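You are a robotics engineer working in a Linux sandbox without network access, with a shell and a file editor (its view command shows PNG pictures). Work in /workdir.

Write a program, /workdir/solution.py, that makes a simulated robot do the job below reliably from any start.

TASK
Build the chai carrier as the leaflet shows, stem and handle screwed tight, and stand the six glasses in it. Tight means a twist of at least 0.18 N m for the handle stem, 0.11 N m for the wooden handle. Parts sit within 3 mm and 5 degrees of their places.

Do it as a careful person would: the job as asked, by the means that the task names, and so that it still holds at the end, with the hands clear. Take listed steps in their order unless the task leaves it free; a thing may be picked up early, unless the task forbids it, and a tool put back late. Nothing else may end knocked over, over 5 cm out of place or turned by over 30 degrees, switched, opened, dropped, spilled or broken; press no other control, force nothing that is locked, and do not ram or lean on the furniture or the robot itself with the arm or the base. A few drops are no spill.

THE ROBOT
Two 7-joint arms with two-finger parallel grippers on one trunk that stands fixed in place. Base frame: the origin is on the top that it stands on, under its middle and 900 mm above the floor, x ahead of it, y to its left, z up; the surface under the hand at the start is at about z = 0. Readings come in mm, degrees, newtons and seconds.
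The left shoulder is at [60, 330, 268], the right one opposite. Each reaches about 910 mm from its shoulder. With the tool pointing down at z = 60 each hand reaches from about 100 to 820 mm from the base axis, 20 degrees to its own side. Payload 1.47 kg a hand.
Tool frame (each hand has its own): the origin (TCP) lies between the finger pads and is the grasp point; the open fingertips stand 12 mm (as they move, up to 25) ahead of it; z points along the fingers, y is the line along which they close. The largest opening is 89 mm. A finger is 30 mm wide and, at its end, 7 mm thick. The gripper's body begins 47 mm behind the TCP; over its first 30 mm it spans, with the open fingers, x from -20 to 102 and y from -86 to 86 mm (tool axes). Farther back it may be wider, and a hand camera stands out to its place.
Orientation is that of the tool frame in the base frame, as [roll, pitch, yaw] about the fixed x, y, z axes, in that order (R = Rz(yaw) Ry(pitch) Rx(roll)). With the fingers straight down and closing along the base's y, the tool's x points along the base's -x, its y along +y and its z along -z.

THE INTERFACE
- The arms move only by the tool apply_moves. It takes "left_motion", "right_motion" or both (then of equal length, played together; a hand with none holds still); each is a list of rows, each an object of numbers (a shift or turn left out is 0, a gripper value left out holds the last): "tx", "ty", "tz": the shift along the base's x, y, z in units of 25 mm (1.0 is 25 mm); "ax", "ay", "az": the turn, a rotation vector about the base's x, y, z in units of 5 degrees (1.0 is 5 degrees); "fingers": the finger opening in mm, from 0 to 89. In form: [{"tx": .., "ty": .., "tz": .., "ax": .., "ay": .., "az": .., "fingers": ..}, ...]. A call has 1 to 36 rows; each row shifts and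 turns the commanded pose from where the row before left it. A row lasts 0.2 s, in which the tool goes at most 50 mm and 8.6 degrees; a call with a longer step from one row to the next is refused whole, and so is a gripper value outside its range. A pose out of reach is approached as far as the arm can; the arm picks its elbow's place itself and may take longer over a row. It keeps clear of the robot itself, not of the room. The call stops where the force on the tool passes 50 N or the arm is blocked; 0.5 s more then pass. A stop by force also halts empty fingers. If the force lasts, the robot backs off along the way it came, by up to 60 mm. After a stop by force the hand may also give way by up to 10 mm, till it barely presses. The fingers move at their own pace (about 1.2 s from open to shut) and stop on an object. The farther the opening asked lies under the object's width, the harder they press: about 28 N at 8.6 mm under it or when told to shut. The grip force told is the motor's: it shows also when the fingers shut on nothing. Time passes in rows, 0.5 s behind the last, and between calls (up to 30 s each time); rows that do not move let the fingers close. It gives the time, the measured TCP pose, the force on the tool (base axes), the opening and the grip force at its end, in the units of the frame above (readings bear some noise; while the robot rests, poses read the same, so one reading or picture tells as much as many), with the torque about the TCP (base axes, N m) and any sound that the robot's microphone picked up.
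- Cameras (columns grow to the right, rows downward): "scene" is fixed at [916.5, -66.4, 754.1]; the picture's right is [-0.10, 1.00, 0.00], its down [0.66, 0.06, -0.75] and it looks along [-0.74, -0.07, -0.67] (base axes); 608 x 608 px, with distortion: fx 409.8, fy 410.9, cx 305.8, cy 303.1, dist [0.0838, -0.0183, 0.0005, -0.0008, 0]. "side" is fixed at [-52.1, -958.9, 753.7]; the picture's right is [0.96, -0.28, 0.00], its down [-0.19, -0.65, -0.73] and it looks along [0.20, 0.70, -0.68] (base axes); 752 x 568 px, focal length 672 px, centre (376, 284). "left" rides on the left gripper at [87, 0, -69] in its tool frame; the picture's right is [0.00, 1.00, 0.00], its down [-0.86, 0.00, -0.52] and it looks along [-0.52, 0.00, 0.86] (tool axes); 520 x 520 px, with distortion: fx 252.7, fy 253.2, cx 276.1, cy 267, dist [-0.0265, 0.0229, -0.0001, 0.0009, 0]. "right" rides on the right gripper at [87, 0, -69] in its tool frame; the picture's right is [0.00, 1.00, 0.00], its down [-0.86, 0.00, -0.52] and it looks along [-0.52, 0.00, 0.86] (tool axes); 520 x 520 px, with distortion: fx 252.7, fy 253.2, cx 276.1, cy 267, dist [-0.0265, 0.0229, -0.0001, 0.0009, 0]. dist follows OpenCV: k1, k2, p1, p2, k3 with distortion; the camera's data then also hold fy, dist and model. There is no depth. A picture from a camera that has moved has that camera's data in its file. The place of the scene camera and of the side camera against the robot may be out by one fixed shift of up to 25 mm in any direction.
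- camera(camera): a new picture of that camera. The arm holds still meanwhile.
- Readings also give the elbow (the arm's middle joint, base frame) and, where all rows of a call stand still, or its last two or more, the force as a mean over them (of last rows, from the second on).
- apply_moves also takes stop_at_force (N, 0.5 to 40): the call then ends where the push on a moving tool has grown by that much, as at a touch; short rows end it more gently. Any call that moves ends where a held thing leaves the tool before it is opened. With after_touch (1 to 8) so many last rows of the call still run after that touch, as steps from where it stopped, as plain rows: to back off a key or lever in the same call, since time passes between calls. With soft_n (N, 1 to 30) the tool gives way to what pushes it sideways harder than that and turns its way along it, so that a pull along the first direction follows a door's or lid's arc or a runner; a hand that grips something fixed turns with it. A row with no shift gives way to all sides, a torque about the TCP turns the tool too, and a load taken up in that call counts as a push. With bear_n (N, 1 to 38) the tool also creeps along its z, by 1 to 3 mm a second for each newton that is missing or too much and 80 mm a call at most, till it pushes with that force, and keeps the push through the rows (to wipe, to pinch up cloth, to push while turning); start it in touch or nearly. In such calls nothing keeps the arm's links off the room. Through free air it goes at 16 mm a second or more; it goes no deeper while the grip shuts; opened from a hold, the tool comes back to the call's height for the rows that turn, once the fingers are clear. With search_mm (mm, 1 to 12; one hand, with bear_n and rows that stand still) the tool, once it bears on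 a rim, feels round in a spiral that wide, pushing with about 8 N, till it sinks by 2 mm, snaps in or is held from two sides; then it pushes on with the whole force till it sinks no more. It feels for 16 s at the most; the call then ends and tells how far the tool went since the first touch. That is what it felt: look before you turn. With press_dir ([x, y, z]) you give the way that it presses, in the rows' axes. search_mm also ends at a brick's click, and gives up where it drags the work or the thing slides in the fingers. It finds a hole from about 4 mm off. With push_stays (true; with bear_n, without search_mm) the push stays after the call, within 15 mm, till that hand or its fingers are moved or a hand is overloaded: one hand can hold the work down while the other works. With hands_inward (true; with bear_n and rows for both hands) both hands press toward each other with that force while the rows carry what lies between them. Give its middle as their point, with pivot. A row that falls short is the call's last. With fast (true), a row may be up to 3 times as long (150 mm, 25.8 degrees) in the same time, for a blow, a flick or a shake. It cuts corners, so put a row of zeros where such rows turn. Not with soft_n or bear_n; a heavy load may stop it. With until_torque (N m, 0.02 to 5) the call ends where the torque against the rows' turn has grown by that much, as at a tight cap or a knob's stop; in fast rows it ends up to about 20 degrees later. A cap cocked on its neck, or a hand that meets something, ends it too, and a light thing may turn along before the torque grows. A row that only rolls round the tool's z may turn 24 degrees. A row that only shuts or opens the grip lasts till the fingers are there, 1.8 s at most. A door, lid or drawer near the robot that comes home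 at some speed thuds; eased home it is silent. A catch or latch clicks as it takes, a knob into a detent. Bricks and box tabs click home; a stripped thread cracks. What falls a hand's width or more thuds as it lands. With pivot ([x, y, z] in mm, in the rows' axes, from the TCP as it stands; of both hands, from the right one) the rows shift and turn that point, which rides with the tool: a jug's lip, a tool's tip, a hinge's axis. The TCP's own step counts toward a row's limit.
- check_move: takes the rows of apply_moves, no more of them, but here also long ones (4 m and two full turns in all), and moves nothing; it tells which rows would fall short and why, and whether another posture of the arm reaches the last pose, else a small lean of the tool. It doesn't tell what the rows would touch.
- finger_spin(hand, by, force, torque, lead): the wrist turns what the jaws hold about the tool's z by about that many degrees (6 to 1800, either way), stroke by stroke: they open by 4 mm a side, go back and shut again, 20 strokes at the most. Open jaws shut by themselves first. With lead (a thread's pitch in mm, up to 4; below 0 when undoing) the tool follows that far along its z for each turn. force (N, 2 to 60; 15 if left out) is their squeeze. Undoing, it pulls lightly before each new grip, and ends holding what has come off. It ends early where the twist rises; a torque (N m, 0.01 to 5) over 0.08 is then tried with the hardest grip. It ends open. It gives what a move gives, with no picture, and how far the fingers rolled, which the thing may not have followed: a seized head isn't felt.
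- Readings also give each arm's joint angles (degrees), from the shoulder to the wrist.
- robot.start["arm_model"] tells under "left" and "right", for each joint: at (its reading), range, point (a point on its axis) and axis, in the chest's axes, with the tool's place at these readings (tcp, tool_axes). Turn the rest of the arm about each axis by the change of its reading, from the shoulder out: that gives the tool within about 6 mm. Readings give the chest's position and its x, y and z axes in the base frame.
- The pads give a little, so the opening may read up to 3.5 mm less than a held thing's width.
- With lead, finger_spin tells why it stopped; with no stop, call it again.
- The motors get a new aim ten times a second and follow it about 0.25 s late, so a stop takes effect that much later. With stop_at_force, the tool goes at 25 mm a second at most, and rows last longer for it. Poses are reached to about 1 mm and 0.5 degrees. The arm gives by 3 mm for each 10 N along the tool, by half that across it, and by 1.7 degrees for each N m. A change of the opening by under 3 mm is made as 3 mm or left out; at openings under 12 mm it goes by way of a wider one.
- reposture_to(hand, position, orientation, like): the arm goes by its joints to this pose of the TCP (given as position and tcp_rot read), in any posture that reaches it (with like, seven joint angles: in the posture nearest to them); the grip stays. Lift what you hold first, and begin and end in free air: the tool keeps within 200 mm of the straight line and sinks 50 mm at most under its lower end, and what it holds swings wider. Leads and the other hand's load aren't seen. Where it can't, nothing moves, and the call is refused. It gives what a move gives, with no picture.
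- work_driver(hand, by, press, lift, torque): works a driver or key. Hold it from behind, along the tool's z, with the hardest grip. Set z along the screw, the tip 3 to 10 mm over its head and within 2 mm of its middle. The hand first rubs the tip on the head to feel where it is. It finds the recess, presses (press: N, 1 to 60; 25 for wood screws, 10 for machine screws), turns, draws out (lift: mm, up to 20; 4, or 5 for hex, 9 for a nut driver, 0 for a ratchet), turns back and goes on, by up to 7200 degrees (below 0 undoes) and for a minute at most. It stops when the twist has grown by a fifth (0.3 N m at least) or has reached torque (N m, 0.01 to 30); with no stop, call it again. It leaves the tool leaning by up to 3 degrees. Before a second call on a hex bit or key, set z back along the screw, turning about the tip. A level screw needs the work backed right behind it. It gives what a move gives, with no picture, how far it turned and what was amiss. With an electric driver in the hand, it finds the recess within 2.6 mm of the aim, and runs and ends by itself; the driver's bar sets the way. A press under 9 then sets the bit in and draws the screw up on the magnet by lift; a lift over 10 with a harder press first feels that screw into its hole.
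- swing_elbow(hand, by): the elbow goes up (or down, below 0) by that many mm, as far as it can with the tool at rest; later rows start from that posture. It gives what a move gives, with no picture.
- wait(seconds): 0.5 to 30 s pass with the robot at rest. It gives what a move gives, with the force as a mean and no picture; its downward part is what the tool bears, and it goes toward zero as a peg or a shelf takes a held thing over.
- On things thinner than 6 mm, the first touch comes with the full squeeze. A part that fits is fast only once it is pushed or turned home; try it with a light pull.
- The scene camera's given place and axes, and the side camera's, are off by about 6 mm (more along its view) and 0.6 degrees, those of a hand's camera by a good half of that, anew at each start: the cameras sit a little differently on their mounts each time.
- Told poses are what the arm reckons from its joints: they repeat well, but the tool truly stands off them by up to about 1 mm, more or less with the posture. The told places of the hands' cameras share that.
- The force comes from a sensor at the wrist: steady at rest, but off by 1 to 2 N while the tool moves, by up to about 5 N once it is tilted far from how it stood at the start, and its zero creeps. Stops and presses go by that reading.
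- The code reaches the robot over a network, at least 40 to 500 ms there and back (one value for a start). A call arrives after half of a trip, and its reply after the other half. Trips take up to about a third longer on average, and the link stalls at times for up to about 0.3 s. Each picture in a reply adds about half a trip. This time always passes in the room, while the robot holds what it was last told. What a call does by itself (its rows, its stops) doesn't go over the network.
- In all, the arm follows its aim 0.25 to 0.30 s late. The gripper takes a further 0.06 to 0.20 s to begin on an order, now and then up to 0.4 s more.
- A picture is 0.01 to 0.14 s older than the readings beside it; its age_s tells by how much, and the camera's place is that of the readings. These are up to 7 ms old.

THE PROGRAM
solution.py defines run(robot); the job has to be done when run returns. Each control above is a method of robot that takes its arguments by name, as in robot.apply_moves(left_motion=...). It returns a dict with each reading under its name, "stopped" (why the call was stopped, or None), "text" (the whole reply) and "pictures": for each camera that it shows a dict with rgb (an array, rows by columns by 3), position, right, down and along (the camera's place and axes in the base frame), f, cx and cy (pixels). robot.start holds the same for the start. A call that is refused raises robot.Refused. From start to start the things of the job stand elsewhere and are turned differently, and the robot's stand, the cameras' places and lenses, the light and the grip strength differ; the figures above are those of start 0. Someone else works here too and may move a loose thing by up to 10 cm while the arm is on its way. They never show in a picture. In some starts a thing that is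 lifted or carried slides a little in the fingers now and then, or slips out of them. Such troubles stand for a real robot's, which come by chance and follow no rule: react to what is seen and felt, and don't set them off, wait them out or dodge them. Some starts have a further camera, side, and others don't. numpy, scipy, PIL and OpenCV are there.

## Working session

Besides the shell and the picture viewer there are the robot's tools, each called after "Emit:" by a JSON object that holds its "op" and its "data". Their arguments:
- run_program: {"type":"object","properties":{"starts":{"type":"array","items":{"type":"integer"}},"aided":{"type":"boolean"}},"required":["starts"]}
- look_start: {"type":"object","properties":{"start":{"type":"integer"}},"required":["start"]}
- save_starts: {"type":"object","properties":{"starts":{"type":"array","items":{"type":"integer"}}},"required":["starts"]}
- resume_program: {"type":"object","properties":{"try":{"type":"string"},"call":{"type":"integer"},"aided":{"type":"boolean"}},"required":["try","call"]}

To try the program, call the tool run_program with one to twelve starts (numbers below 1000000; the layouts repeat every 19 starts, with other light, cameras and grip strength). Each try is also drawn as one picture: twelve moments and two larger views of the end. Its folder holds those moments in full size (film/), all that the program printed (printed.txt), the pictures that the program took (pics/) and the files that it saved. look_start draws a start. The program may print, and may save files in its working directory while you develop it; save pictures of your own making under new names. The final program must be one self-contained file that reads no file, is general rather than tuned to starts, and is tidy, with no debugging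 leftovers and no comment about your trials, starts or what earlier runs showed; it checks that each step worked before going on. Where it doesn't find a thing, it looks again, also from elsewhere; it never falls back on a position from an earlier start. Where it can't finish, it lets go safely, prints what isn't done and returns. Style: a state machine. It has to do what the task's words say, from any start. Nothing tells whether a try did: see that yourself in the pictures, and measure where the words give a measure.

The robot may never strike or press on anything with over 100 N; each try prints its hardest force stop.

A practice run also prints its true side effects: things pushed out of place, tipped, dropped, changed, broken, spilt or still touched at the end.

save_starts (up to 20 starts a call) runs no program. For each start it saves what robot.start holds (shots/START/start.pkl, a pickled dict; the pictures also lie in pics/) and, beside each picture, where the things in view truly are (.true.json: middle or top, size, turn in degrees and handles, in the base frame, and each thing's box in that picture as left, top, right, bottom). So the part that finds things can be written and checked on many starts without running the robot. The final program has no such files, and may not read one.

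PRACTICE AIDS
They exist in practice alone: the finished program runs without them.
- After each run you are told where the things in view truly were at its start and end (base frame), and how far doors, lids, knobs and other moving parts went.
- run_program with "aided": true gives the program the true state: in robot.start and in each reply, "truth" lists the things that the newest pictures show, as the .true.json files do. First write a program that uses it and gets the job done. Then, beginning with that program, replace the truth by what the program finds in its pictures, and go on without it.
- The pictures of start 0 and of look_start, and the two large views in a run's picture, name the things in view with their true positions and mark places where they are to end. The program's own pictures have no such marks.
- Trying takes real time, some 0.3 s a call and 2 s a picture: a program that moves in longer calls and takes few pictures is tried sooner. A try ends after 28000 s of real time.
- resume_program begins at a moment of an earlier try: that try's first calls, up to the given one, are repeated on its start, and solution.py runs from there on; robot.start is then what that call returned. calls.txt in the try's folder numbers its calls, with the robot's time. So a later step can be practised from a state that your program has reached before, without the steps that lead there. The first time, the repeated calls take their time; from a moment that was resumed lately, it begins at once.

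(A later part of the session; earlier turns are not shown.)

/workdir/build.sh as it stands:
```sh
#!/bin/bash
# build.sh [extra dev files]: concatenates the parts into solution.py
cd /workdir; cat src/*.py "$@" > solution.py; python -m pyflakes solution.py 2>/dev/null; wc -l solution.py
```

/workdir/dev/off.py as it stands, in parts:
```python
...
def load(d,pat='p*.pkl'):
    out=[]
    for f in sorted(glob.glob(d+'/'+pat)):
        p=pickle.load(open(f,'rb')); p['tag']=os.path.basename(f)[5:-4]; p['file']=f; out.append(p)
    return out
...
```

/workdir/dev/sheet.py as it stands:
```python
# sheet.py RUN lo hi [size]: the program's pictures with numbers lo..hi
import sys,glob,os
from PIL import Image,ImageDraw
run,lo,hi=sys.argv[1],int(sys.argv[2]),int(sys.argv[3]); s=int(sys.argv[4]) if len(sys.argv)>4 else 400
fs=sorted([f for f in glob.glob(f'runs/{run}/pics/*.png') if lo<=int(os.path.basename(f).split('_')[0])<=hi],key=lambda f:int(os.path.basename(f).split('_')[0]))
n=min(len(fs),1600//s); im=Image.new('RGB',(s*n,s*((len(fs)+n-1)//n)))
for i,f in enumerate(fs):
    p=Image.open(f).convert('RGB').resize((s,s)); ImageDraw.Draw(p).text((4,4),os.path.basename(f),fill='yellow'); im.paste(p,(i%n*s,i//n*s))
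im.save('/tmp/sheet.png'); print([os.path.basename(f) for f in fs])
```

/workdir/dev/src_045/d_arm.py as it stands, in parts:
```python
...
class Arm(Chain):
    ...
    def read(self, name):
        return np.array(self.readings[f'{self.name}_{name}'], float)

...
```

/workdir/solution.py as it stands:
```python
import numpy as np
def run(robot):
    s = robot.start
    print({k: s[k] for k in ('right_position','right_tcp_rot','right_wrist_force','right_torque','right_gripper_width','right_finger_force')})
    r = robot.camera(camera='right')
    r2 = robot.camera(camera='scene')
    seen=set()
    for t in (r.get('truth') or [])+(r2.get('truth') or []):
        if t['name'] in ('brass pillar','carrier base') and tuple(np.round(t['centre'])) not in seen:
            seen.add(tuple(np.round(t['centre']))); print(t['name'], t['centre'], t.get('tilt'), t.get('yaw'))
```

Emit:
{"op": "resume_program", "data": {"try": "045_start412", "call": 164, "aided": true}}

```text
start 412: the program ran to its end; ended at 317 s after 2 calls; force stops 0; side effects: cc pillar3 is still touched; picture: runs/046_start412/film.png
truly, at the start (base frame, mm): carrier base middle [198.0, -91.0, 39.0], turned -65.0 degrees; glass rack middle [263.0, -414.0, 23.0], turned -97.0 degrees; brass pillar middle [429.0, -280.0, 36.0], turned 90.0 degrees; brass pillar middle [429.0, -320.0, 36.0], turned 90.0 degrees; brass pillar middle [429.0, -360.0, 36.0], turned 90.0 degrees; brass pillar middle [429.0, -400.0, 36.0], turned 90.0 degrees; chai glass middle [389.0, -177.0, 43.0], turned 142.0 degrees; chai glass middle [314.0, 132.0, 43.0], turned -155.0 degrees; chai glass middle [411.0, 124.0, 43.0], turned -156.0 degrees; chai glass middle [341.0, 226.0, 43.0], turned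 -139.0 degrees; chai glass middle [96.0, 208.0, 43.0], turned 163.0 degrees; chai glass middle [195.0, 206.0, 43.0], turned 127.0 degrees; handle stem middle [394.0, -51.0, 13.0], turned 120.0 degrees; wooden handle middle [429.0, -452.0, 32.0], turned 0.0 degrees; leaflet middle [610.0, 55.0, 133.0], turned -91.0 degrees; spray bottle trigger middle [767.0, 6.0, 225.0], turned to -0.0 degrees (shut 0.0, open 20.0)
truly, at the end (base frame, mm): carrier base middle [210.0, -92.0, 39.0], turned -75.0 degrees; glass rack middle [263.0, -414.0, 23.0], turned -97.0 degrees; brass pillar middle [311.0, -187.0, 36.0], turned 15.0 degrees; brass pillar middle [249.0, 40.0, 36.0], turned 160.0 degrees; brass pillar middle [110.0, 3.0, 36.0], turned -152.0 degrees; brass pillar middle [170.0, -227.0, 142.0], turned -106.0 degrees; chai glass middle [389.0, -177.0, 43.0], turned 142.0 degrees; chai glass middle [314.0, 132.0, 43.0], turned -155.0 degrees; chai glass middle [411.0, 124.0, 43.0], turned -156.0 degrees; chai glass middle [341.0, 226.0, 43.0], turned -139.0 degrees; chai glass middle [96.0, 208.0, 43.0], turned 163.0 degrees; chai glass middle [195.0, 206.0, 43.0], turned 127.0 degrees; handle stem middle [410.0, -30.0, 45.0], turned 152.0 degrees; wooden handle middle [429.0, -452.0, 32.0], turned 0.0 degrees; plate rest middle [263.0, -414.0, 10.0], turned -97.0 degrees; parts board middle [429.0, -370.0, 12.0], turned -90.0 degrees
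truly, parts that move: spray bottle trigger turns from 0 (shut) to 20 (open) degrees: -0 at the start, -0 to -0 on the way, -0 at the end
{'right_position': [171.4, -226.5, 179.8], 'right_tcp_rot': [-179.9, 29.9, 45.1], 'right_wrist_force': [0.1, -0.3, -0.8], 'right_torque': [0.05, 0.01, -0.02], 'right_gripper_width': 14.0, 'right_finger_force': 27.9}
carrier base [210.0, -92.0, 39.0] 0 -75.0
brass pillar [311.0, -187.0, 36.0] 0 15.0
brass pillar [249.0, 40.0, 36.0] 0 160.0
brass pillar [110.0, 3.0, 36.0] 0 -152.0
brass pillar [170.0, -227.0, 142.0] 0 -106.0
```

Emit:
{"op": "resume_program", "data": {"try": "045_start412", "call": 168, "aided": true}}

```text
start 412: the program ran to its end; ended at 326 s after 2 calls; force stops 0; side effects: cc pillar3 is still touched; picture: runs/047_start412/film.png
truly, at the start (base frame, mm): carrier base middle [198.0, -91.0, 39.0], turned -65.0 degrees; glass rack middle [263.0, -414.0, 23.0], turned -97.0 degrees; brass pillar middle [429.0, -280.0, 36.0], turned 90.0 degrees; brass pillar middle [429.0, -320.0, 36.0], turned 90.0 degrees; brass pillar middle [429.0, -360.0, 36.0], turned 90.0 degrees; brass pillar middle [429.0, -400.0, 36.0], turned 90.0 degrees; chai glass middle [389.0, -177.0, 43.0], turned 142.0 degrees; chai glass middle [314.0, 132.0, 43.0], turned -155.0 degrees; chai glass middle [411.0, 124.0, 43.0], turned -156.0 degrees; chai glass middle [341.0, 226.0, 43.0], turned -139.0 degrees; chai glass middle [96.0, 208.0, 43.0], turned 163.0 degrees; chai glass middle [195.0, 206.0, 43.0], turned 127.0 degrees; handle stem middle [394.0, -51.0, 13.0], turned 120.0 degrees; wooden handle middle [429.0, -452.0, 32.0], turned 0.0 degrees; leaflet middle [610.0, 55.0, 133.0], turned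 -91.0 degrees; spray bottle trigger middle [767.0, 6.0, 225.0], turned to -0.0 degrees (shut 0.0, open 20.0)
truly, at the end (base frame, mm): carrier base middle [210.0, -92.0, 39.0], turned -75.0 degrees; glass rack middle [263.0, -414.0, 23.0], turned -97.0 degrees; brass pillar middle [311.0, -187.0, 36.0], turned 15.0 degrees; brass pillar middle [249.0, 40.0, 36.0], turned 160.0 degrees; brass pillar middle [110.0, 3.0, 36.0], turned -152.0 degrees; brass pillar middle [172.0, -227.0, 46.0], turned -105.0 degrees; chai glass middle [389.0, -177.0, 43.0], turned 142.0 degrees; chai glass middle [314.0, 132.0, 43.0], turned -155.0 degrees; chai glass middle [411.0, 124.0, 43.0], turned -156.0 degrees; chai glass middle [341.0, 226.0, 43.0], turned -139.0 degrees; chai glass middle [96.0, 208.0, 43.0], turned 163.0 degrees; chai glass middle [195.0, 206.0, 43.0], turned 127.0 degrees; handle stem middle [410.0, -30.0, 45.0], turned 152.0 degrees; wooden handle middle [429.0, -452.0, 32.0], turned 0.0 degrees; plate rest middle [263.0, -414.0, 10.0], turned -97.0 degrees; parts board middle [429.0, -370.0, 12.0], turned -90.0 degrees
truly, parts that move: spray bottle trigger turns from 0 (shut) to 20 (open) degrees: -0 at the start, -0 to -0 on the way, -0 at the end
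{'right_position': [174.1, -225.1, 83.2], 'right_tcp_rot': [-180.0, 30.0, 45.1], 'right_wrist_force': [-0.6, -0.7, 8.9], 'right_torque': [-0.02, 0.05, -0.02], 'right_gripper_width': 14.0, 'right_finger_force': 28.0}
carrier base [210.0, -92.0, 39.0] 0 -75.0
brass pillar [311.0, -187.0, 36.0] 0 15.0
brass pillar [249.0, 40.0, 36.0] 0 160.0
brass pillar [110.0, 3.0, 36.0] 0 -152.0
brass pillar [172.0, -227.0, 46.0] 4 -105.0
```

Emit:
{"op": "resume_program", "data": {"try": "045_start412", "call": 166, "aided": true}}

```text
start 412: the program ran to its end; ended at 321 s after 2 calls; force stops 0; side effects: cc pillar3 is still touched; picture: runs/048_start412/film.png
truly, at the start (base frame, mm): carrier base middle [198.0, -91.0, 39.0], turned -65.0 degrees; glass rack middle [263.0, -414.0, 23.0], turned -97.0 degrees; brass pillar middle [429.0, -280.0, 36.0], turned 90.0 degrees; brass pillar middle [429.0, -320.0, 36.0], turned 90.0 degrees; brass pillar middle [429.0, -360.0, 36.0], turned 90.0 degrees; brass pillar middle [429.0, -400.0, 36.0], turned 90.0 degrees; chai glass middle [389.0, -177.0, 43.0], turned 142.0 degrees; chai glass middle [314.0, 132.0, 43.0], turned -155.0 degrees; chai glass middle [411.0, 124.0, 43.0], turned -156.0 degrees; chai glass middle [341.0, 226.0, 43.0], turned -139.0 degrees; chai glass middle [96.0, 208.0, 43.0], turned 163.0 degrees; chai glass middle [195.0, 206.0, 43.0], turned 127.0 degrees; handle stem middle [394.0, -51.0, 13.0], turned 120.0 degrees; wooden handle middle [429.0, -452.0, 32.0], turned 0.0 degrees; leaflet middle [610.0, 55.0, 133.0], turned -91.0 degrees; spray bottle trigger middle [767.0, 6.0, 225.0], turned to -0.0 degrees (shut 0.0, open 20.0)
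truly, at the end (base frame, mm): carrier base middle [210.0, -92.0, 39.0], turned -75.0 degrees; glass rack middle [263.0, -414.0, 23.0], turned -97.0 degrees; brass pillar middle [311.0, -187.0, 36.0], turned 15.0 degrees; brass pillar middle [249.0, 40.0, 36.0], turned 160.0 degrees; brass pillar middle [110.0, 3.0, 36.0], turned -152.0 degrees; brass pillar middle [177.0, -233.0, 46.0], turned -105.0 degrees; chai glass middle [389.0, -177.0, 43.0], turned 142.0 degrees; chai glass middle [314.0, 132.0, 43.0], turned -155.0 degrees; chai glass middle [411.0, 124.0, 43.0], turned -156.0 degrees; chai glass middle [341.0, 226.0, 43.0], turned -139.0 degrees; chai glass middle [96.0, 208.0, 43.0], turned 163.0 degrees; chai glass middle [195.0, 206.0, 43.0], turned 127.0 degrees; handle stem middle [410.0, -30.0, 45.0], turned 152.0 degrees; wooden handle middle [429.0, -452.0, 32.0], turned 0.0 degrees; plate rest middle [263.0, -414.0, 10.0], turned -97.0 degrees; parts board middle [429.0, -370.0, 12.0], turned -90.0 degrees
truly, parts that move: spray bottle trigger turns from 0 (shut) to 20 (open) degrees: -0 at the start, -0 to -0 on the way, -0 at the end
{'right_position': [177.9, -232.1, 83.5], 'right_tcp_rot': [-180.0, 30.0, 45.1], 'right_wrist_force': [-0.1, -0.4, -0.1], 'right_torque': [0.0, 0.01, -0.01], 'right_gripper_width': 14.0, 'right_finger_force': 28.0}
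carrier base [210.0, -92.0, 39.0] 0 -75.0
brass pillar [311.0, -187.0, 36.0] 0 15.0
brass pillar [249.0, 40.0, 36.0] 0 160.0
brass pillar [110.0, 3.0, 36.0] 0 -152.0
brass pillar [177.0, -233.0, 46.0] 3 -105.0
```

```bash
cd /workdir; ./build.sh >/dev/null; cd runs; python - <<'EOF'
import glob,re
rows=[]
for f in sorted(glob.glob('0[2-4]*/log.txt')):
    L=open(f).read().split('\n'); cur=None
    for i,l in enumerate(L):
        m=re.search(r' grasp (\w+)\[.*plan\((\d+),(\w+),g(\d+)\)',l)
        if m: cur=m.groups()
        m=re.search(r'lowered (-?[\d.]+) SLID',l)
        if m and cur:
            nxt=[x[7:60].strip() for x in L[i+1:i+7] if 'PECK' in x or 'TROUBLE' in x or 'shows' in x]
            rows.append((cur[0],float(m.group(1)),cur[3],f.split('/')[0],nxt[:2]))
import collections
for k in ('pillar','stem','handle','rack','glass'):
    r=[x for x in rows if x[0]==k]; print(k,len(r),sorted(round(x[1]) for x in r))
for r in rows:
    if r[0]=='pillar' and abs(r[1])>7: print(r)
print(len(glob.glob('0[2-4]*/log.txt')))
EOF
```

```text
pillar 11 [-3, 2, 3, 3, 5, 8, 13, 13, 16, 18, 21]
stem 11 [2, 3, 3, 3, 3, 3, 3, 3, 3, 3, 5]
handle 8 [-5, 3, 3, 3, 3, 5, 5, 7]
rack 13 [-5, -5, -4, -4, -3, 3, 4, 5, 5, 6, 7, 7, 11]
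glass 21 [3, 3, 3, 3, 3, 3, 3, 3, 3, 4, 8, 8, 11, 11, 15, 16, 16, 16, 22, 22, 23]
('pillar', 12.8, '30', '026_start95', ['shows pillar[ 203. -317.   36.] True score 0.38 [ 0'])
('pillar', 21.0, '0', '031_start122', ['shows pillar[348. -67.  36.] True score 0.39 [-0.4'])
('pillar', 16.4, '0', '034_start123', ['shows pillar[ 380. -143.   36.] True score 0.38 [ 0'])
('pillar', 7.6, '0', '036_start208', ['shows pillar[ 358. -211.   36.] True score 0.43 [ 0'])
('pillar', 12.9, '0', '036_start215', ['shows pillar[ 331. -229.   36.] True score 0.51 [ 0'])
('pillar', 17.9, '15', '036_start225', ['shows pillar[ 202. -217.   36.] True score 0.28 [ 0'])
125
```

```bash
cd /workdir/runs; ls -d *405*; awk '{print $1,$4}' 038_start405/calls.txt | awk '{ if ($2==p) n++; else { if (p!="") printf "%s:%s×%d ", s,substr(p,1,5),n; s=$1; p=$2; n=1 } } END {print ""}' | cut -c1-2500; cat 038_start405/printed.txt; grep -h "shows pillar" 04[0-4]*/log.txt 03[5-9]*/log.txt | awk '{for(i=1;i<=NF;i++) if($i=="score") print $(i-1), $(i+1)}' | sort | uniq -c | awk '{printf "%s:%s×%s ", $2,$3,$1}'
```

```text
038_start405
039_start405
040_start405
1:repos×5 6:check×1 7:camer×1 8:repos×2 10:check×1 11:camer×1 12:repos×1 13:check×1 14:camer×1 15:repos×1 16:check×1 17:camer×1 18:apply×1 19:camer×1 20:apply×1 21:camer×1 22:repos×4 26:check×1 27:camer×1 28:repos×1 29:check×1 30:camer×1 31:repos×1 32:check×1 33:camer×1 34:repos×1 35:check×1 36:camer×1 37:apply×1 38:camer×1 39:apply×1 40:camer×1 41:apply×1 42:repos×4 46:check×1 47:camer×1 48:apply×5 53:repos×2 55:check×1 56:camer×1 57:apply×6 63:repos×1 64:check×1 65:camer×1 66:apply×5 71:repos×3 74:check×1 75:camer×1 76:apply×6 82:repos×7 89:check×1 90:camer×1 91:apply×5 96:repos×1 97:check×1 98:camer×1 99:apply×8 107:camer×1 108:apply×1 109:repos×1 110:check×1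 111:camer×1 112:apply×5 117:repos×1 118:check×1 119:camer×1 120:apply×8 128:camer×1 129:apply×1 130:repos×2 132:check×1 133:camer×1 134:apply×5 139:repos×2 141:check×1 142:camer×1 143:apply×8 151:camer×1 152:apply×1 153:repos×3 156:check×1 157:camer×1 158:apply×5 163:repos×2 165:check×1 166:camer×1 167:apply×115 282:camer×1 283:repos×1 284:check×1 285:camer×1 286:apply×1 287:repos×2 289:check×1 290:camer×1 291:apply×5 296:repos×3 299:check×1 300:camer×1 301:apply×9 310:camer×1 311:apply×1 312:repos×1 313:check×1 314:camer×1 315:apply×5 320:repos×1 321:check×1 322:camer×1 323:apply×33 356:repos×1 357:check×1 358:camer×1 359:apply×5 364:repos×2 366:check×1 367:camer×1 368:apply×5 373:camer×1 374:apply×1 375:repos×1 376:check×1 377:camer×1 378:apply×5 383:repos×2 385:check×1 386:camer×1 387:apply×5 392:camer×1 393:apply×1 394:repos×1 395:check×1 396:camer×1 397:apply×5 402:repos×1 403:check×1 404:camer×1 405:apply×5 410:camer×1 411:apply×1 412:repos×5 417:check×1 418:camer×1 419:apply×5 424:repos×2 426:check×1 427:camer×1 428:repos×2 430:check×1 431:camer×1 432:repos×1 433:check×1 434:camer×1 435:repos×3 438:check×1 439:camer×1 440:repos×1 441:check×1 442:camer×1 443:repos×1 444:check×1 445:camer×1 446:apply×1 447:repos×4 451:check×1 452:camer×1 453:apply×5 458:repos×2 460:check×1 461:camer×1 462:apply×5 467:camer×1 468:apply×1 469:repos×6 475:check×1 476:camer×1 477:apply×5 482:repos×2 484:check×1 485:camer×1 486:apply×5 491:camer×1 492:apply×1 493:repos×2 495:check×1 496:camer×1 497:apply×5 502:repos×2 504:check×1 505:camer×1 506:apply×4 510:camer×1 511:apply×1 512:repos×3 515:check×1 516:camer×1 517:repos×2 519:check×1 520:camer×1 521:repos×1 522:check×1 523:camer×1 524:repos×3 527:check×1 528:camer×1 529:repos×1 530:check×1 531:camer×1 532:repos×1 533:check×1 534:camer×1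 535:repos×3 538:check×1 53
Not done: glass (1), handle (1), tightening the handle
Last troubles: no loose glass was found; no loose glass was found; no loose glass was found
False:0.02×1 True:0.18×2 True:0.20×1 True:0.23×2 True:0.25×2 True:0.26×1 True:0.27×2 True:0.28×4 True:0.29×7 True:0.30×4 True:0.31×5 True:0.32×14 True:0.33×12 True:0.34×15 True:0.35×14 True:0.36×17 True:0.37×18 True:0.38×19 True:0.39×20 True:0.40×19 True:0.41×23 True:0.42×11 True:0.43×15 True:0.44×22 True:0.45×18 True:0.46×11 True:0.47×12 True:0.48×12 True:0.49×13 True:0.50×10 True:0.51×15 True:0.52×9 True:0.53×10 True:0.54×6 True:0.55×4 True:0.56×1 True:0.57×1 True:0.58×3 True:0.59×1 True:0.60×1 True:0.63×1 True:0.64×1 True:0.65×2 
```

```bash
cd /workdir; cat > dev/probe.py <<'EOF'
import numpy as np
def run(robot):
    s = robot.start
    print({k: s[k] for k in ('right_position','right_tcp_rot','right_wrist_force','right_gripper_width')})
    r = robot.camera(camera='right')
    r2 = robot.camera(camera='scene')
    seen=set()
    for t in (r.get('truth') or [])+(r2.get('truth') or []):
        if t['name'] in ('brass pillar','carrier base') and tuple(np.round(t['centre'])) not in seen:
            seen.add(tuple(np.round(t['centre']))); print(t['name'], t['centre'], t.get('tilt'), t.get('yaw'))
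EOF
cp dev/probe.py solution.py
```

```text
(no output)
```

Emit:
{"op": "resume_program", "data": {"try": "038_start405", "call": 168, "aided": true}}

```text
start 405: the program ran to its end; ended at 317 s after 2 calls; force stops 0; side effects: cc pillar3 is still touched; picture: runs/049_start405/film.png
truly, at the start (base frame, mm): carrier base middle [264.0, -110.0, 39.0], turned -92.0 degrees; glass rack middle [239.0, -436.0, 23.0], turned -107.0 degrees; brass pillar middle [427.0, -281.0, 36.0], turned 89.0 degrees; brass pillar middle [426.0, -321.0, 36.0], turned 89.0 degrees; brass pillar middle [426.0, -361.0, 36.0], turned 89.0 degrees; brass pillar middle [425.0, -401.0, 36.0], turned 89.0 degrees; chai glass middle [131.0, 163.0, 43.0], turned -2.0 degrees; chai glass middle [308.0, 261.0, 43.0], turned 82.0 degrees; chai glass middle [416.0, 57.0, 43.0], turned -105.0 degrees; chai glass middle [334.0, 124.0, 43.0], turned 3.0 degrees; chai glass middle [121.0, 59.0, 43.0], turned -168.0 degrees; chai glass middle [416.0, 244.0, 43.0], turned 175.0 degrees; handle stem middle [423.0, 322.0, 13.0], turned 24.0 degrees; wooden handle middle [424.0, -453.0, 32.0], turned -1.0 degrees; leaflet middle [607.0, 44.0, 133.0], turned -89.0 degrees; watering can middle [650.0, -320.0, 105.0], turned 160.0 degrees
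truly, at the end (base frame, mm): carrier base middle [264.0, -110.0, 39.0], turned -92.0 degrees; glass rack middle [239.0, -436.0, 23.0], turned -107.0 degrees; brass pillar middle [331.0, -230.0, 36.0], turned 97.0 degrees; brass pillar middle [340.0, 5.0, 36.0], turned 131.0 degrees; brass pillar middle [196.0, 10.0, 36.0], turned 158.0 degrees; brass pillar middle [192.0, -234.0, 55.0], turned -92.0 degrees; chai glass middle [131.0, 163.0, 43.0], turned -2.0 degrees; chai glass middle [308.0, 261.0, 43.0], turned 82.0 degrees; chai glass middle [416.0, 57.0, 43.0], turned -105.0 degrees; chai glass middle [334.0, 124.0, 43.0], turned 3.0 degrees; chai glass middle [121.0, 59.0, 43.0], turned -168.0 degrees; chai glass middle [416.0, 244.0, 43.0], turned 175.0 degrees; handle stem middle [230.0, 121.0, 45.0], turned -68.0 degrees; wooden handle middle [424.0, -453.0, 32.0], turned 0.0 degrees; plate rest middle [239.0, -436.0, 10.0], turned -107.0 degrees; parts board middle [425.0, -371.0, 12.0], turned -90.0 degrees
truly, parts that move: spray bottle trigger turns from 0 (shut) to 20 (open) degrees: -0 at the start, -0 to -0 on the way, -0 at the end
{'right_position': [193.7, -232.4, 72.6], 'right_tcp_rot': [-179.8, 14.9, 42.6], 'right_wrist_force': [-0.3, 0.2, -0.8], 'right_gripper_width': 14.0}
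carrier base [264.0, -110.0, 39.0] 0 -92.0
brass pillar [331.0, -230.0, 36.0] 0 97.0
brass pillar [340.0, 5.0, 36.0] 0 131.0
brass pillar [196.0, 10.0, 36.0] 0 158.0
brass pillar [192.0, -234.0, 55.0] 0 -92.0
```

Emit:
{"op": "resume_program", "data": {"try": "038_start405", "call": 171, "aided": true}}

```text
start 405: the program ran to its end; ended at 324 s after 2 calls; force stops 0; side effects: cc pillar3 is still touched; picture: runs/050_start405/film.png
truly, at the start (base frame, mm): carrier base middle [264.0, -110.0, 39.0], turned -92.0 degrees; glass rack middle [239.0, -436.0, 23.0], turned -107.0 degrees; brass pillar middle [427.0, -281.0, 36.0], turned 89.0 degrees; brass pillar middle [426.0, -321.0, 36.0], turned 89.0 degrees; brass pillar middle [426.0, -361.0, 36.0], turned 89.0 degrees; brass pillar middle [425.0, -401.0, 36.0], turned 89.0 degrees; chai glass middle [131.0, 163.0, 43.0], turned -2.0 degrees; chai glass middle [308.0, 261.0, 43.0], turned 82.0 degrees; chai glass middle [416.0, 57.0, 43.0], turned -105.0 degrees; chai glass middle [334.0, 124.0, 43.0], turned 3.0 degrees; chai glass middle [121.0, 59.0, 43.0], turned -168.0 degrees; chai glass middle [416.0, 244.0, 43.0], turned 175.0 degrees; handle stem middle [423.0, 322.0, 13.0], turned 24.0 degrees; wooden handle middle [424.0, -453.0, 32.0], turned -1.0 degrees; leaflet middle [607.0, 44.0, 133.0], turned -89.0 degrees; watering can middle [650.0, -320.0, 105.0], turned 160.0 degrees
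truly, at the end (base frame, mm): carrier base middle [264.0, -110.0, 39.0], turned -92.0 degrees; glass rack middle [239.0, -436.0, 23.0], turned -107.0 degrees; brass pillar middle [331.0, -230.0, 36.0], turned 97.0 degrees; brass pillar middle [340.0, 5.0, 36.0], turned 131.0 degrees; brass pillar middle [196.0, 10.0, 36.0], turned 158.0 degrees; brass pillar middle [186.0, -226.0, 44.0], turned -91.0 degrees; chai glass middle [131.0, 163.0, 43.0], turned -2.0 degrees; chai glass middle [308.0, 261.0, 43.0], turned 82.0 degrees; chai glass middle [416.0, 57.0, 43.0], turned -105.0 degrees; chai glass middle [334.0, 124.0, 43.0], turned 3.0 degrees; chai glass middle [121.0, 59.0, 43.0], turned -168.0 degrees; chai glass middle [416.0, 244.0, 43.0], turned 175.0 degrees; handle stem middle [230.0, 121.0, 45.0], turned -68.0 degrees; wooden handle middle [424.0, -453.0, 32.0], turned 0.0 degrees; plate rest middle [239.0, -436.0, 10.0], turned -107.0 degrees; parts board middle [425.0, -371.0, 12.0], turned -90.0 degrees
{'right_position': [187.7, -224.5, 62.5], 'right_tcp_rot': [179.7, 14.9, 42.9], 'right_wrist_force': [0.6, 2.3, 2.2], 'right_gripper_width': 14.0}
carrier base [264.0, -110.0, 39.0] 0 -92.0
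brass pillar [331.0, -230.0, 36.0] 0 97.0
brass pillar [340.0, 5.0, 36.0] 0 131.0
brass pillar [196.0, 10.0, 36.0] 0 158.0
brass pillar [186.0, -226.0, 44.0] 0 -91.0
```

```bash
cd /workdir; ./build.sh >/dev/null; cd runs; python - <<'EOF'
import glob,re
n=0
for f in sorted(glob.glob('0[34]*/log.txt')):
    if f<'034': continue
    L=open(f).read().split('\n')
    for i,l in enumerate(L):
        m=re.search(r' grasp pillar\[ *(-?\d+)\. +(-?\d+)\. +(-?\d+)\.\].*plan\((\d+),(\w+),g(\d+)\)',l)
        if m and int(m.group(3))<30:
            out=[]
            for x in L[i+1:i+22]:
                x=x[7:].strip()
                if x.startswith(('grasp ','survey','recover')): break
                if x.startswith('grasped'): out.append('hold'+re.search(r'hold (\[.*?\])',x).group(1))
                if x.startswith(('PECK','TROUBLE')): out.append(x[:48])
                if x.startswith('lowered'): out.append(x[:12])
                if x.startswith('shows'): out.append(re.search(r'(True|False) score ....',x).group(0))
            print(f[:12],'z',m.group(3),'g',m.group(6),' | '.join(out)[:170])
EOF
```

```text
041_start230 z 23 g 15 hold[-40.    0.   34.7] | TROUBLE in fit_part : injected drop
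041_start231 z 23 g 0 hold[24.8  0.  59.2] | TROUBLE in fit_part : injected drop
041_start231 z 23 g 0 hold[25.2  0.  58.6] | lowered 2.6  | True score 0.40
041_start232 z 23 g 8 hold[-32.8   0.   47.3] | lowered 0.0  | PECKS [ 0.8 -0.9] | True score 0.20
041_start232 z 23 g 8 hold[-32.5   0.   47.7] | TROUBLE in fit_part : the carrier is not where i
041_start232 z 23 g 8 hold[-33.1   0.   47.7] | lowered -1.7 | PECKS [-0.3  1.2] | True score 0.64
041_start233 z 23 g 0 TROUBLE in grasp : the fingers have no proper gr
041_start233 z 23 g 0 TROUBLE in grasp : the fingers have no proper gr
041_start233 z 23 g 0 hold[24.6  0.  58.2] | TROUBLE in fit_part : injected drop
041_start234 z 23 g 0 hold[24.4  0.  58.5] | lowered -0.5 | True score 0.44
041_start235 z 23 g 0 hold[24.8  0.  58.6] | lowered 1.5  | True score 0.45
041_start235 z 23 g 22 hold[-45.4   0.   20.5] | lowered -0.1
041_start235 z 7 g 0 hold[24.5  0.  58.9] | lowered 1.3  | PECKS [-1.  -0.6] | True score 0.44 | True score 0.51 | True score 0.45 | True score 0.39 | True score 0.43
041_start236 z 23 g 0 TROUBLE in grasp : the fingers have no proper gr
041_start236 z 23 g 0 TROUBLE in grasp : the fingers have no proper gr
041_start236 z 23 g 0 TROUBLE in grasp : the fingers have no proper gr
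041_start236 z 23 g 0 TROUBLE in grasp : the fingers have no proper gr
041_start236 z 23 g 0 TROUBLE in grasp : the fingers have no proper gr
041_start236 z 23 g 0 TROUBLE in grasp : the fingers have no proper gr
041_start236 z 23 g 0 TROUBLE in grasp : the fingers have no proper gr
041_start236 z 23 g 22 hold[-44.7   0.   20.3] | lowered 0.2 
041_start236 z 7 g 0 TROUBLE in grasp : the fingers have no proper gr
041_start237 z 23 g 8 hold[-32.8   0.   47.6] | TROUBLE in fit_part : stopped in row 5 (right ha
041_start237 z 23 g 0 hold[25.   0.  58.7] | lowered -0.1 | True score 0.58
041_start238 z 23 g 0 TROUBLE in grasp : the fingers have no proper gr
041_start238 z 23 g 15 hold[-39.8   0.   35. ] | TROUBLE in fit_part : stopped in row 6 (right ha
041_start239 z 23 g 8 hold[-33.2   0.   47.7] | lowered 0.2  | False score 0.02 | TROUBLE in fit_part : the pillar does not show i
041_start239 z 23 g 0 hold[25.4  0.  59.5] | lowered -0.1 | TROUBLE in fit_part : stopped in row 3 (left han
042_start231 z 23 g 0 hold[10.2  0.  60.4] | lowered 1.8  | True score 0.37
042_start232 z 23 g 0 hold[16.6  0.  50.3] | lowered 0.5  | True score 0.52
042_start233 z 23 g 0 hold[10.9  0.  60.4] | TROUBLE in fit_part : injected drop
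042_start233 z 23 g 15 hold[-28.4   0.   31.7] | lowered 0.7  | PECKS [-0.6  1.1] | True score 0.37 | True score 0.29 | True score 0.18 | True score 0.18 | True score 0.32
042_start234 z 23 g 0 hold[16.7  0.  50.8] | lowered 2.0  | PECKS [ 0.3 -1.2] | True score 0.53
042_start234 z 23 g 0 hold[16.4  0.  50. ] | lowered 1.2  | True score 0.34 | True score 0.47 | True score 0.40 | True score 0.41 | True score 0.32
042_start235 z 23 g 0 hold[10.4  0.  60.8] | lowered -0.5 | True score 0.44
042_start235 z 23 g 0 hold[16.2  0.  50.4] | lowered 1.2  | True score 0.50 | True score 0.52 | True score 0.45 | True score 0.44 | True score 0.38
042_start236 z 23 g 0 hold[16.4  0.  50.5] | lowered -0.9 | True score 0.46
042_start237 z 23 g 8 hold[-22.4   0.   41.7] | TROUBLE in fit_part : injected drop
042_start237 z 23 g 0 hold[16.5  0.  50.6] | TROUBLE in fit_part : stopped in row 4 (right ha
042_start238 z 23 g 15 hold[-28.7   0.   32.3] | TROUBLE in fit_part : stopped in row 6 (right ha
042_start238 z 23 g 15 hold[-28.8   0.   31.6] | lowered -0.3 | PECKS [-0.6 -1.1] | True score 0.45
042_start240 z 23 g 0 hold[11.4  0.  60.5] | TROUBLE in fit_part : injected drop
042_start240 z 7 g 0 TROUBLE in grasp : the hand is stopped on its wa
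042_start240 z 7 g 0 TROUBLE in grasp : the hand is stopped on its wa
042_start240 z 7 g 0 TROUBLE in grasp : the pillar is not where it wa
042_start240 z 7 g 0 TROUBLE in grasp : the pillar is not where it wa
042_start240 z 7 g 0 TROUBLE in grasp : the hand is stopped on its wa
042_start240 z 7 g 0 TROUBLE in grasp : the pillar is not where it wa
042_start240 z 7 g 0 TROUBLE in grasp : the pillar is not where it wa
042_start240 z 7 g 0 TROUBLE in grasp : the pillar is not where it wa
042_start241 z 23 g 8 hold[-22.7   0.   41.9] | TROUBLE in fit_part : the carrier is not where i
042_start241 z 23 g 8 hold[-21.7   0.   41.4] | TROUBLE in fit_part : the carrier is not where i
042_start241 z 23 g 8 hold[-22.5   0.   41.3] | TROUBLE in fit_part : the carrier is not where i
042_start241 z 23 g 8 hold[-23.    0.   41.4] | TROUBLE in fit_part : the carrier is not where i
042_start241 z 23 g 8 hold[-22.8   0.   41.9] | TROUBLE in fit_part : the carrier is not where i
042_start241 z 23 g 8 hold[-22.6   0.   41.7] | TROUBLE in fit_part : the carrier is not where i
042_start241 z 23 g 0 hold[17.   0.  50.4] | TROUBLE in fit_part : stopped in row 4 (right ha
043_start240 z 23 g 0 hold[16.7  0.  50.3] | TROUBLE in fit_part : injected drop
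043_start240 z 23 g 0 hold[10.9  0.  61.1] | lowered 1.3  | True score 0.39
043_start241 z 23 g 0 hold[16.6  0.  50. ] | TROUBLE in fit_part : injected drop
043_start241 z 23 g 0 hold[11.2  0.  60.9] | lowered -0.6 | True score 0.36
043_start242 z 23 g 0 hold[16.6  0.  49.8] | TROUBLE in fit_part : stopped (right hand): the 
043_start242 z 23 g 8 hold[-22.9   0.   41.7] | lowered -1.8 | TROUBLE in fit_part : the carrier is not where i
043_start243 z 23 g 0 hold[16.4  0.  50.2] | lowered 0.2  | True score 0.51
043_start243 z 23 g 0 hold[16.1  0.  49.9] | lowered 1.0  | True score 0.44 | True score 0.54 | True score 0.54 | True score 0.45 | True score 0.50
043_start244 z 23 g 0 hold[16.6  0.  51.2] | TROUBLE in fit_part : injected drop
043_start244 z 23 g 8 hold[-22.5   0.   42.1] | lowered -0.3 | True score 0.53
043_start245 z 23 g 8 hold[-22.4   0.   41.5] | lowered -3.3 | True score 0.65
043_start245 z 23 g 15 hold[-28.5   0.   31.9] | lowered -0.8 | True score 0.48 | True score 0.53 | True score 0.45 | True score 0.46 | True score 0.50
043_start246 z 23 g 8 hold[-21.9   0.   41.9] | TROUBLE in fit_part : injected drop
043_start246 z 23 g 0 hold[16.3  0.  50.4] | lowered 2.2  | True score 0.65 | True score 0.42 | True score 0.51 | True score 0.49 | True score 0.41
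043_start247 z 23 g 0 hold[16.6  0.  50.4] | lowered 1.2  | True score 0.38
043_start247 z 23 g 0 hold[15.9  0.  50.4] | lowered -0.9 | True score 0.37
```

```bash
cd /workdir; cat dev/seat.py | head -60; python -c "
import json;print(json.load(open('runs/045_start412/pics/248_right.json')))"; python dev/sheet.py 045_start412 245 252 520
```

```text
# scores of glass seats (filled / empty) in the sweeps of logged runs, with and without masking stem and handle
exec(open('/workdir/dev/off.py').read())
R={}
for d in sorted(glob.glob('/workdir/runs/'+sys.argv[1])):
    fs=sorted(glob.glob(d+'/p*.pkl')); groups=[]; cur=[]
    for f in fs[12:]:
        if 'sweep' in f:
            cur.append(f)
            if len(cur)==6: groups.append(cur); cur=[]
        else: cur=[]
    seen=set()
    for g in groups:
        ps=[pickle.load(open(f,'rb')) for f in g]; arms={n:FakeArm(n) for n in('right','left')}
        if not any(p['truth'] for p in ps): break
        for p in ps: arms[p['arm']].mount=p['mount']
        w=World()
        for k,pose,seat in ps[-1]['world']:
            t=Thing(k,pose); t.seat=seat; w.things.append(t)
        if not w.built('rack'): continue
        T=[np.array(t['centre']) for p in ps for t in p['truth'] if t['name']=='chai glass']
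        key=tuple(sorted({tuple(t) for t in T}))
        if key in seen: continue
        seen.add(key)
        vs=[mkview(p,arms) for p in ps]; e=Eyes(None,w,list(arms.values())); e.follow_carrier(vs); base=w.one('base')
        for mode in 'plain','mask':
            ws=vs if mode=='plain' else [v.without(w.built('stem')+w.built('handle')) for v in vs]
            for seat in PADS:
                part=Thing('brim',base.pose@shift(*seat)); there=min(norm(t-part.place-42.5*UP) for t in T)<6
                us=[v for v in ws if v.shows(part)>.5]
                if not us: R.setdefault((mode,there,'none'),[]).append(0); continue
                pose,score,_=fit(part,us,(3,2,2),(2,2,0,0,0,0)); R.setdefault((mode,there,'all'),[]).append(score)
                part.pose=pose; per=sorted(fit(part,[v],(),(2,2,0,0,0,0)).score for v in us)
                R.setdefault((mode,there,'top2'),[]).append(np.mean(per[-2:]))
np.set_printoptions(precision=2)
for k in sorted(R): v=np.sort(R[k]); print(k,len(v),v[:5] if k[1] else v[-5:],np.median(v).round(2))
{'position': [165.9, -71.1, 308.3], 'right': [0.2608, 0.9654, -0.0015], 'down': [0.824, -0.2218, 0.5214], 'along': [0.5031, -0.1372, -0.8533], 'f': 252.7, 'cx': 276.1, 'cy': 267.0, 'fy': 253.2, 'dist': [-0.0265, 0.0229, -0.0001, 0.0009, 0], 'model': 'radial', 'age_s': 0.106}
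['245_right.png', '248_right.png', '250_right.png', '252_right.png']
```

View /tmp/sheet.png

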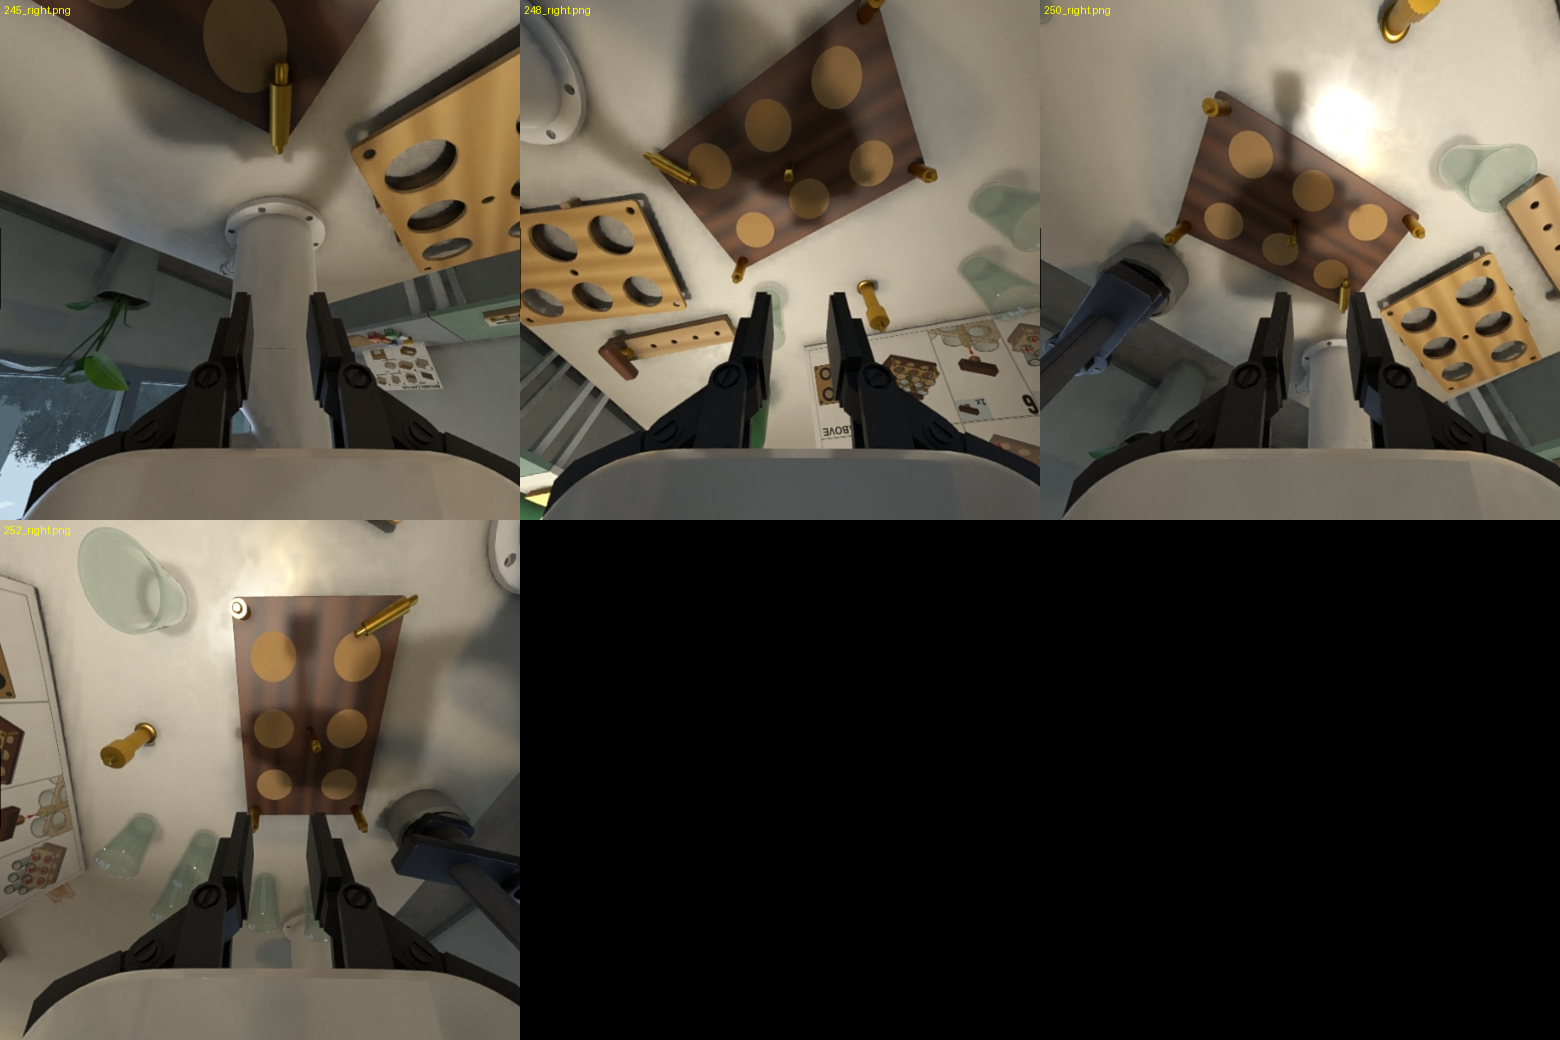

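```bash
cd /workdir; cat dev/off.py; cat dev/sv.py; ls runs/045_start414/pics | grep png | tr '\n' ' '; cat runs/045_start414/printed.txt
```

```text
# offline harness: loads the source parts and makes views from saved pictures
import glob,pickle,time,sys,os
exec(''.join(open(f).read() for f in sorted(glob.glob('/workdir/src/*.py'))))
np.set_printoptions(precision=1,suppress=True,linewidth=190)
KINDS={'carrier base':'base','glass rack':'rack','brass pillar':'pillar','chai glass':'glass','handle stem':'stem','wooden handle':'handle'}
HALF={'base':39,'rack':3,'pillar':30,'glass':42.5,'handle':16,'stem':45}
def true_pose(t):
    k=KINDS[t['name']]; c=np.array(t['centre'],float)
    if t['tilt']>60 and k in('stem','pillar','glass'): return lying(k,c,t['yaw'])
    if k=='handle': return shift(*c)@turn(z=t['yaw']+90)@shift(z=-16)
    return shift(*c)@turn(z=t['yaw'])@shift(z=-HALF[k])
class FakeArm:
    def __init__(s,n): s.name=n; s.mount=np.eye(4); s.load=None
def mkview(p,arms):
    a=arms[p['arm']]; a.pose=p['tool']; a.opening=p['w']; a.load=p['load'] and Thing(p['load'],np.eye(4)); a.hold=p['hold']
    v=View(p,a); v.p=p; v.truth=[Thing(KINDS[t['name']],true_pose(t)) for t in p['truth'] or [] if t['name'] in KINDS]; return v
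def load(d,pat='p*.pkl'):
    out=[]
    for f in sorted(glob.glob(d+'/'+pat)):
        p=pickle.load(open(f,'rb')); p['tag']=os.path.basename(f)[5:-4]; p['file']=f; out.append(p)
    return out
def draw(v,things,img=None,s=2,held=False,col=(255,0,255)):
    im=cv2.resize(v.p['rgb'] if img is None else np.dstack([(img*255).astype(np.uint8)]*3),None,fx=s,fy=s,interpolation=cv2.INTER_CUBIC)
    for t in things:
        for q in v.edges(t,0,held)[1]:
            x,y=np.round((q+.5)*s-.5).astype(int); im[y:y+1+(s>2),x:x+1+(s>2)]=col
    return im
def save(ims,n=3,f='/tmp/m.png'):
    ims=list(ims)
    while len(ims)%n: ims.append(np.zeros_like(ims[0]))
    cv2.imwrite(f,np.vstack([np.hstack(ims[i:i+n]) for i in range(0,len(ims),n)])[:,:,::-1])
class Stub: pass
def rebuild(f,start=None):
    """World, arms and planner as they were at a logged picture."""
    p=pickle.load(open(glob.glob('/workdir/runs/'+f+'*.pkl')[0],'rb')); w=World()
    for k,pose,seat in p['world']:
        t=Thing(k,pose); t.seat=seat; t.tight=True; w.things.append(t)
    w.edge=max(t.place[0] for t in w.all('board'))+25
    return (w,)+stubs(w)+(p,)
def stubs(w,s=0):
    r=Stub(); r.start=pickle.load(open(f'/workdir/shots/{s}/start.pkl','rb')); rd=dict(r.start)
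    arms=[Arm(r,n,rd,w) for n in('right','left')]; arms[0].other,arms[1].other=arms[1],arms[0]
    for a in arms: rd[a.name+'_joint angles']=a.PARK
    return arms,Planner(w,arms)
# replays the surveys of logged runs: sv.py 'GLOB' PART/OF ; prints problems and the margins between true and false sightings
exec(open('/workdir/dev/off.py').read())
if os.environ.get('SUB'):
    a,b=os.environ['SUB'].split('=>'); src=open('/workdir/src/g_eyes.py').read(); assert a in src; exec(src.replace(a,b))
_fit=fit; OLD=lambda d:os.path.basename(d)<'032'; part,of=map(int,sys.argv[2].split('/')); G={}; B={}; E={}; n=0
for d in sorted(glob.glob('/workdir/runs/'+sys.argv[1]))[part::of]:
    fs=sorted(glob.glob(d+'/p*.pkl')); groups=[]; cur=[]
    if not fs or 'sweep' not in fs[0]: continue
    for f in fs:
        if 'sweep' in f or 'circle' in f:
            cur.append(f)
            if len(cur)==(6 if groups else 12): groups.append(cur); cur=[]
        else: cur=[]
    seen=set()
    for g in groups:
        ps=[pickle.load(open(f,'rb')) for f in g]; arms={n:FakeArm(n) for n in('right','left')}
        if not any(p['truth'] for p in ps) or (len(g)>6 and sum('circle' in f for f in g)!=6): break
        arms['right'].trunk=[Thing('mast',shift())]+[Thing('column',shift(60,s*330)) for s in(-1,1)]
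        last=ps[-1]
        for p in ps: arms[p['arm']].mount=p['mount']
        w=World()
        for k,pose,seat in last['world']:
            t=Thing(k,pose); t.seat=seat; t.tight=True
            if k=='handle' and OLD(d): t.pose=pose@turn(z=90)
            w.things.append(t)
        if not w.all('base') or w.built('handle'): continue
        vs=[mkview(p,arms) for p in ps]; e=Eyes(None,w,list(arms.values())); t0=time.time()
        T={(KINDS[t['name']],tuple(t['centre'])):t for p in ps for t in p['truth'] or [] if t['name'] in KINDS}
        key=tuple(sorted(T))
        if key in seen: continue
        seen.add(key); n+=1
        if len(g)>6:
            try: e.calibrate(arms['left'],vs); e.calibrate(arms['right'],vs)
            except Trouble as t: print(d[-12:],t); break
        e.find_carrier(vs); S=[]
        def fit(*a,**k): s=_fit(*a,**k); S.append((Thing(a[0].kind,s.pose),s,k or len(a)>3)); return s
        ok=e.find_parts(vs); fit=_fit; out=[]
        miss=lambda t:min([norm(t.middle-u['centre']) for (k,_),u in T.items() if k==t.kind]+[999])
        for t in w.things:
            if t.kind in COUNTS and t.seat is None and miss(t)<999:
                if miss(t)>5: out.append('%s%s miss %.0f'%(t.kind,t.middle.round(),miss(t)))
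                else: E.setdefault(t.kind,[]).append(miss(t)); G.setdefault(t.kind,[]).append(max([s.score for u,s,_ in S if u.kind==t.kind and norm(u.middle-t.middle)<.01]+[0]))
        for t,s,other in S:
            if not other and t.kind in COUNTS and s.seen>.6 and 8<miss(t)<999 and not collides(t,[u for u in w.things if u.kind==t.kind]): B.setdefault(t.kind,[]).append(s.score)
        if out or not ok: print(d[-12:],g[0][-14:-10],ok,out,flush=True)
print(n,'surveys')
for k in G: print(k,'err %.1f/%.1f'%(np.mean(E[k]),max(E[k])),'good',np.percentile(G[k],[0,5,50]).round(2).tolist(),'bad',np.sort(B.get(k,[0]))[-3:].round(2).tolist())
000_left.png 000_right.png 000_scene.png 000_side.png 009_left.png 014_left.png 017_left.png 021_left.png 023_left.png 025_left.png 033_right.png 036_right.png 040_right.png 043_right.png 045_right.png 048_right.png 056_left.png 067_left.png 086_right.png 095_right.png 106_right.png 110_right.png 124_left.png 129_left.png 132_left.png 138_right.png 141_right.png 145_right.png 149_right.png 159_right.png 169_right.png 175_right.png 185_right.png 195_right.png 204_left.png 208_left.png 211_left.png 217_right.png 220_right.png 223_right.png 229_left.png 233_left.png 237_left.png 242_right.png 245_right.png 249_right.png 254_left.png 259_left.png 262_left.png 267_right.png 270_right.png 274_right.png 279_left.png 284_left.png 287_left.png 292_right.png 295_right.png 298_right.png 304_left.png 308_left.png 311_left.png 317_right.png 320_right.png 323_right.png 329_left.png 333_left.png 336_left.png 341_right.png 344_right.png 348_right.png 353_left.png 357_left.png 360_left.png 366_right.png 369_right.png 372_right.png 377_left.png 382_left.png 385_left.png 390_right.png 393_right.png 396_right.png 402_left.png 406_left.png 409_left.png 414_right.png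 417_right.png 421_right.png 426_left.png 430_left.png 433_left.png 438_right.png 442_right.png 445_right.png 450_left.png 454_left.png 457_left.png 463_right.png 466_right.png 469_right.png 474_left.png 478_left.png 482_left.png 487_right.png 490_right.png 493_right.png 498_left.png 503_left.png 506_left.png 511_right.png 514_right.png 517_right.png Not done: pillar (1), rack (1), stem (1), glass (6), handle (1), tightening the stem, tightening the handle
Last troubles: no finger reaches the pillar; no finger reaches the pillar; no finger reaches the pillar
```

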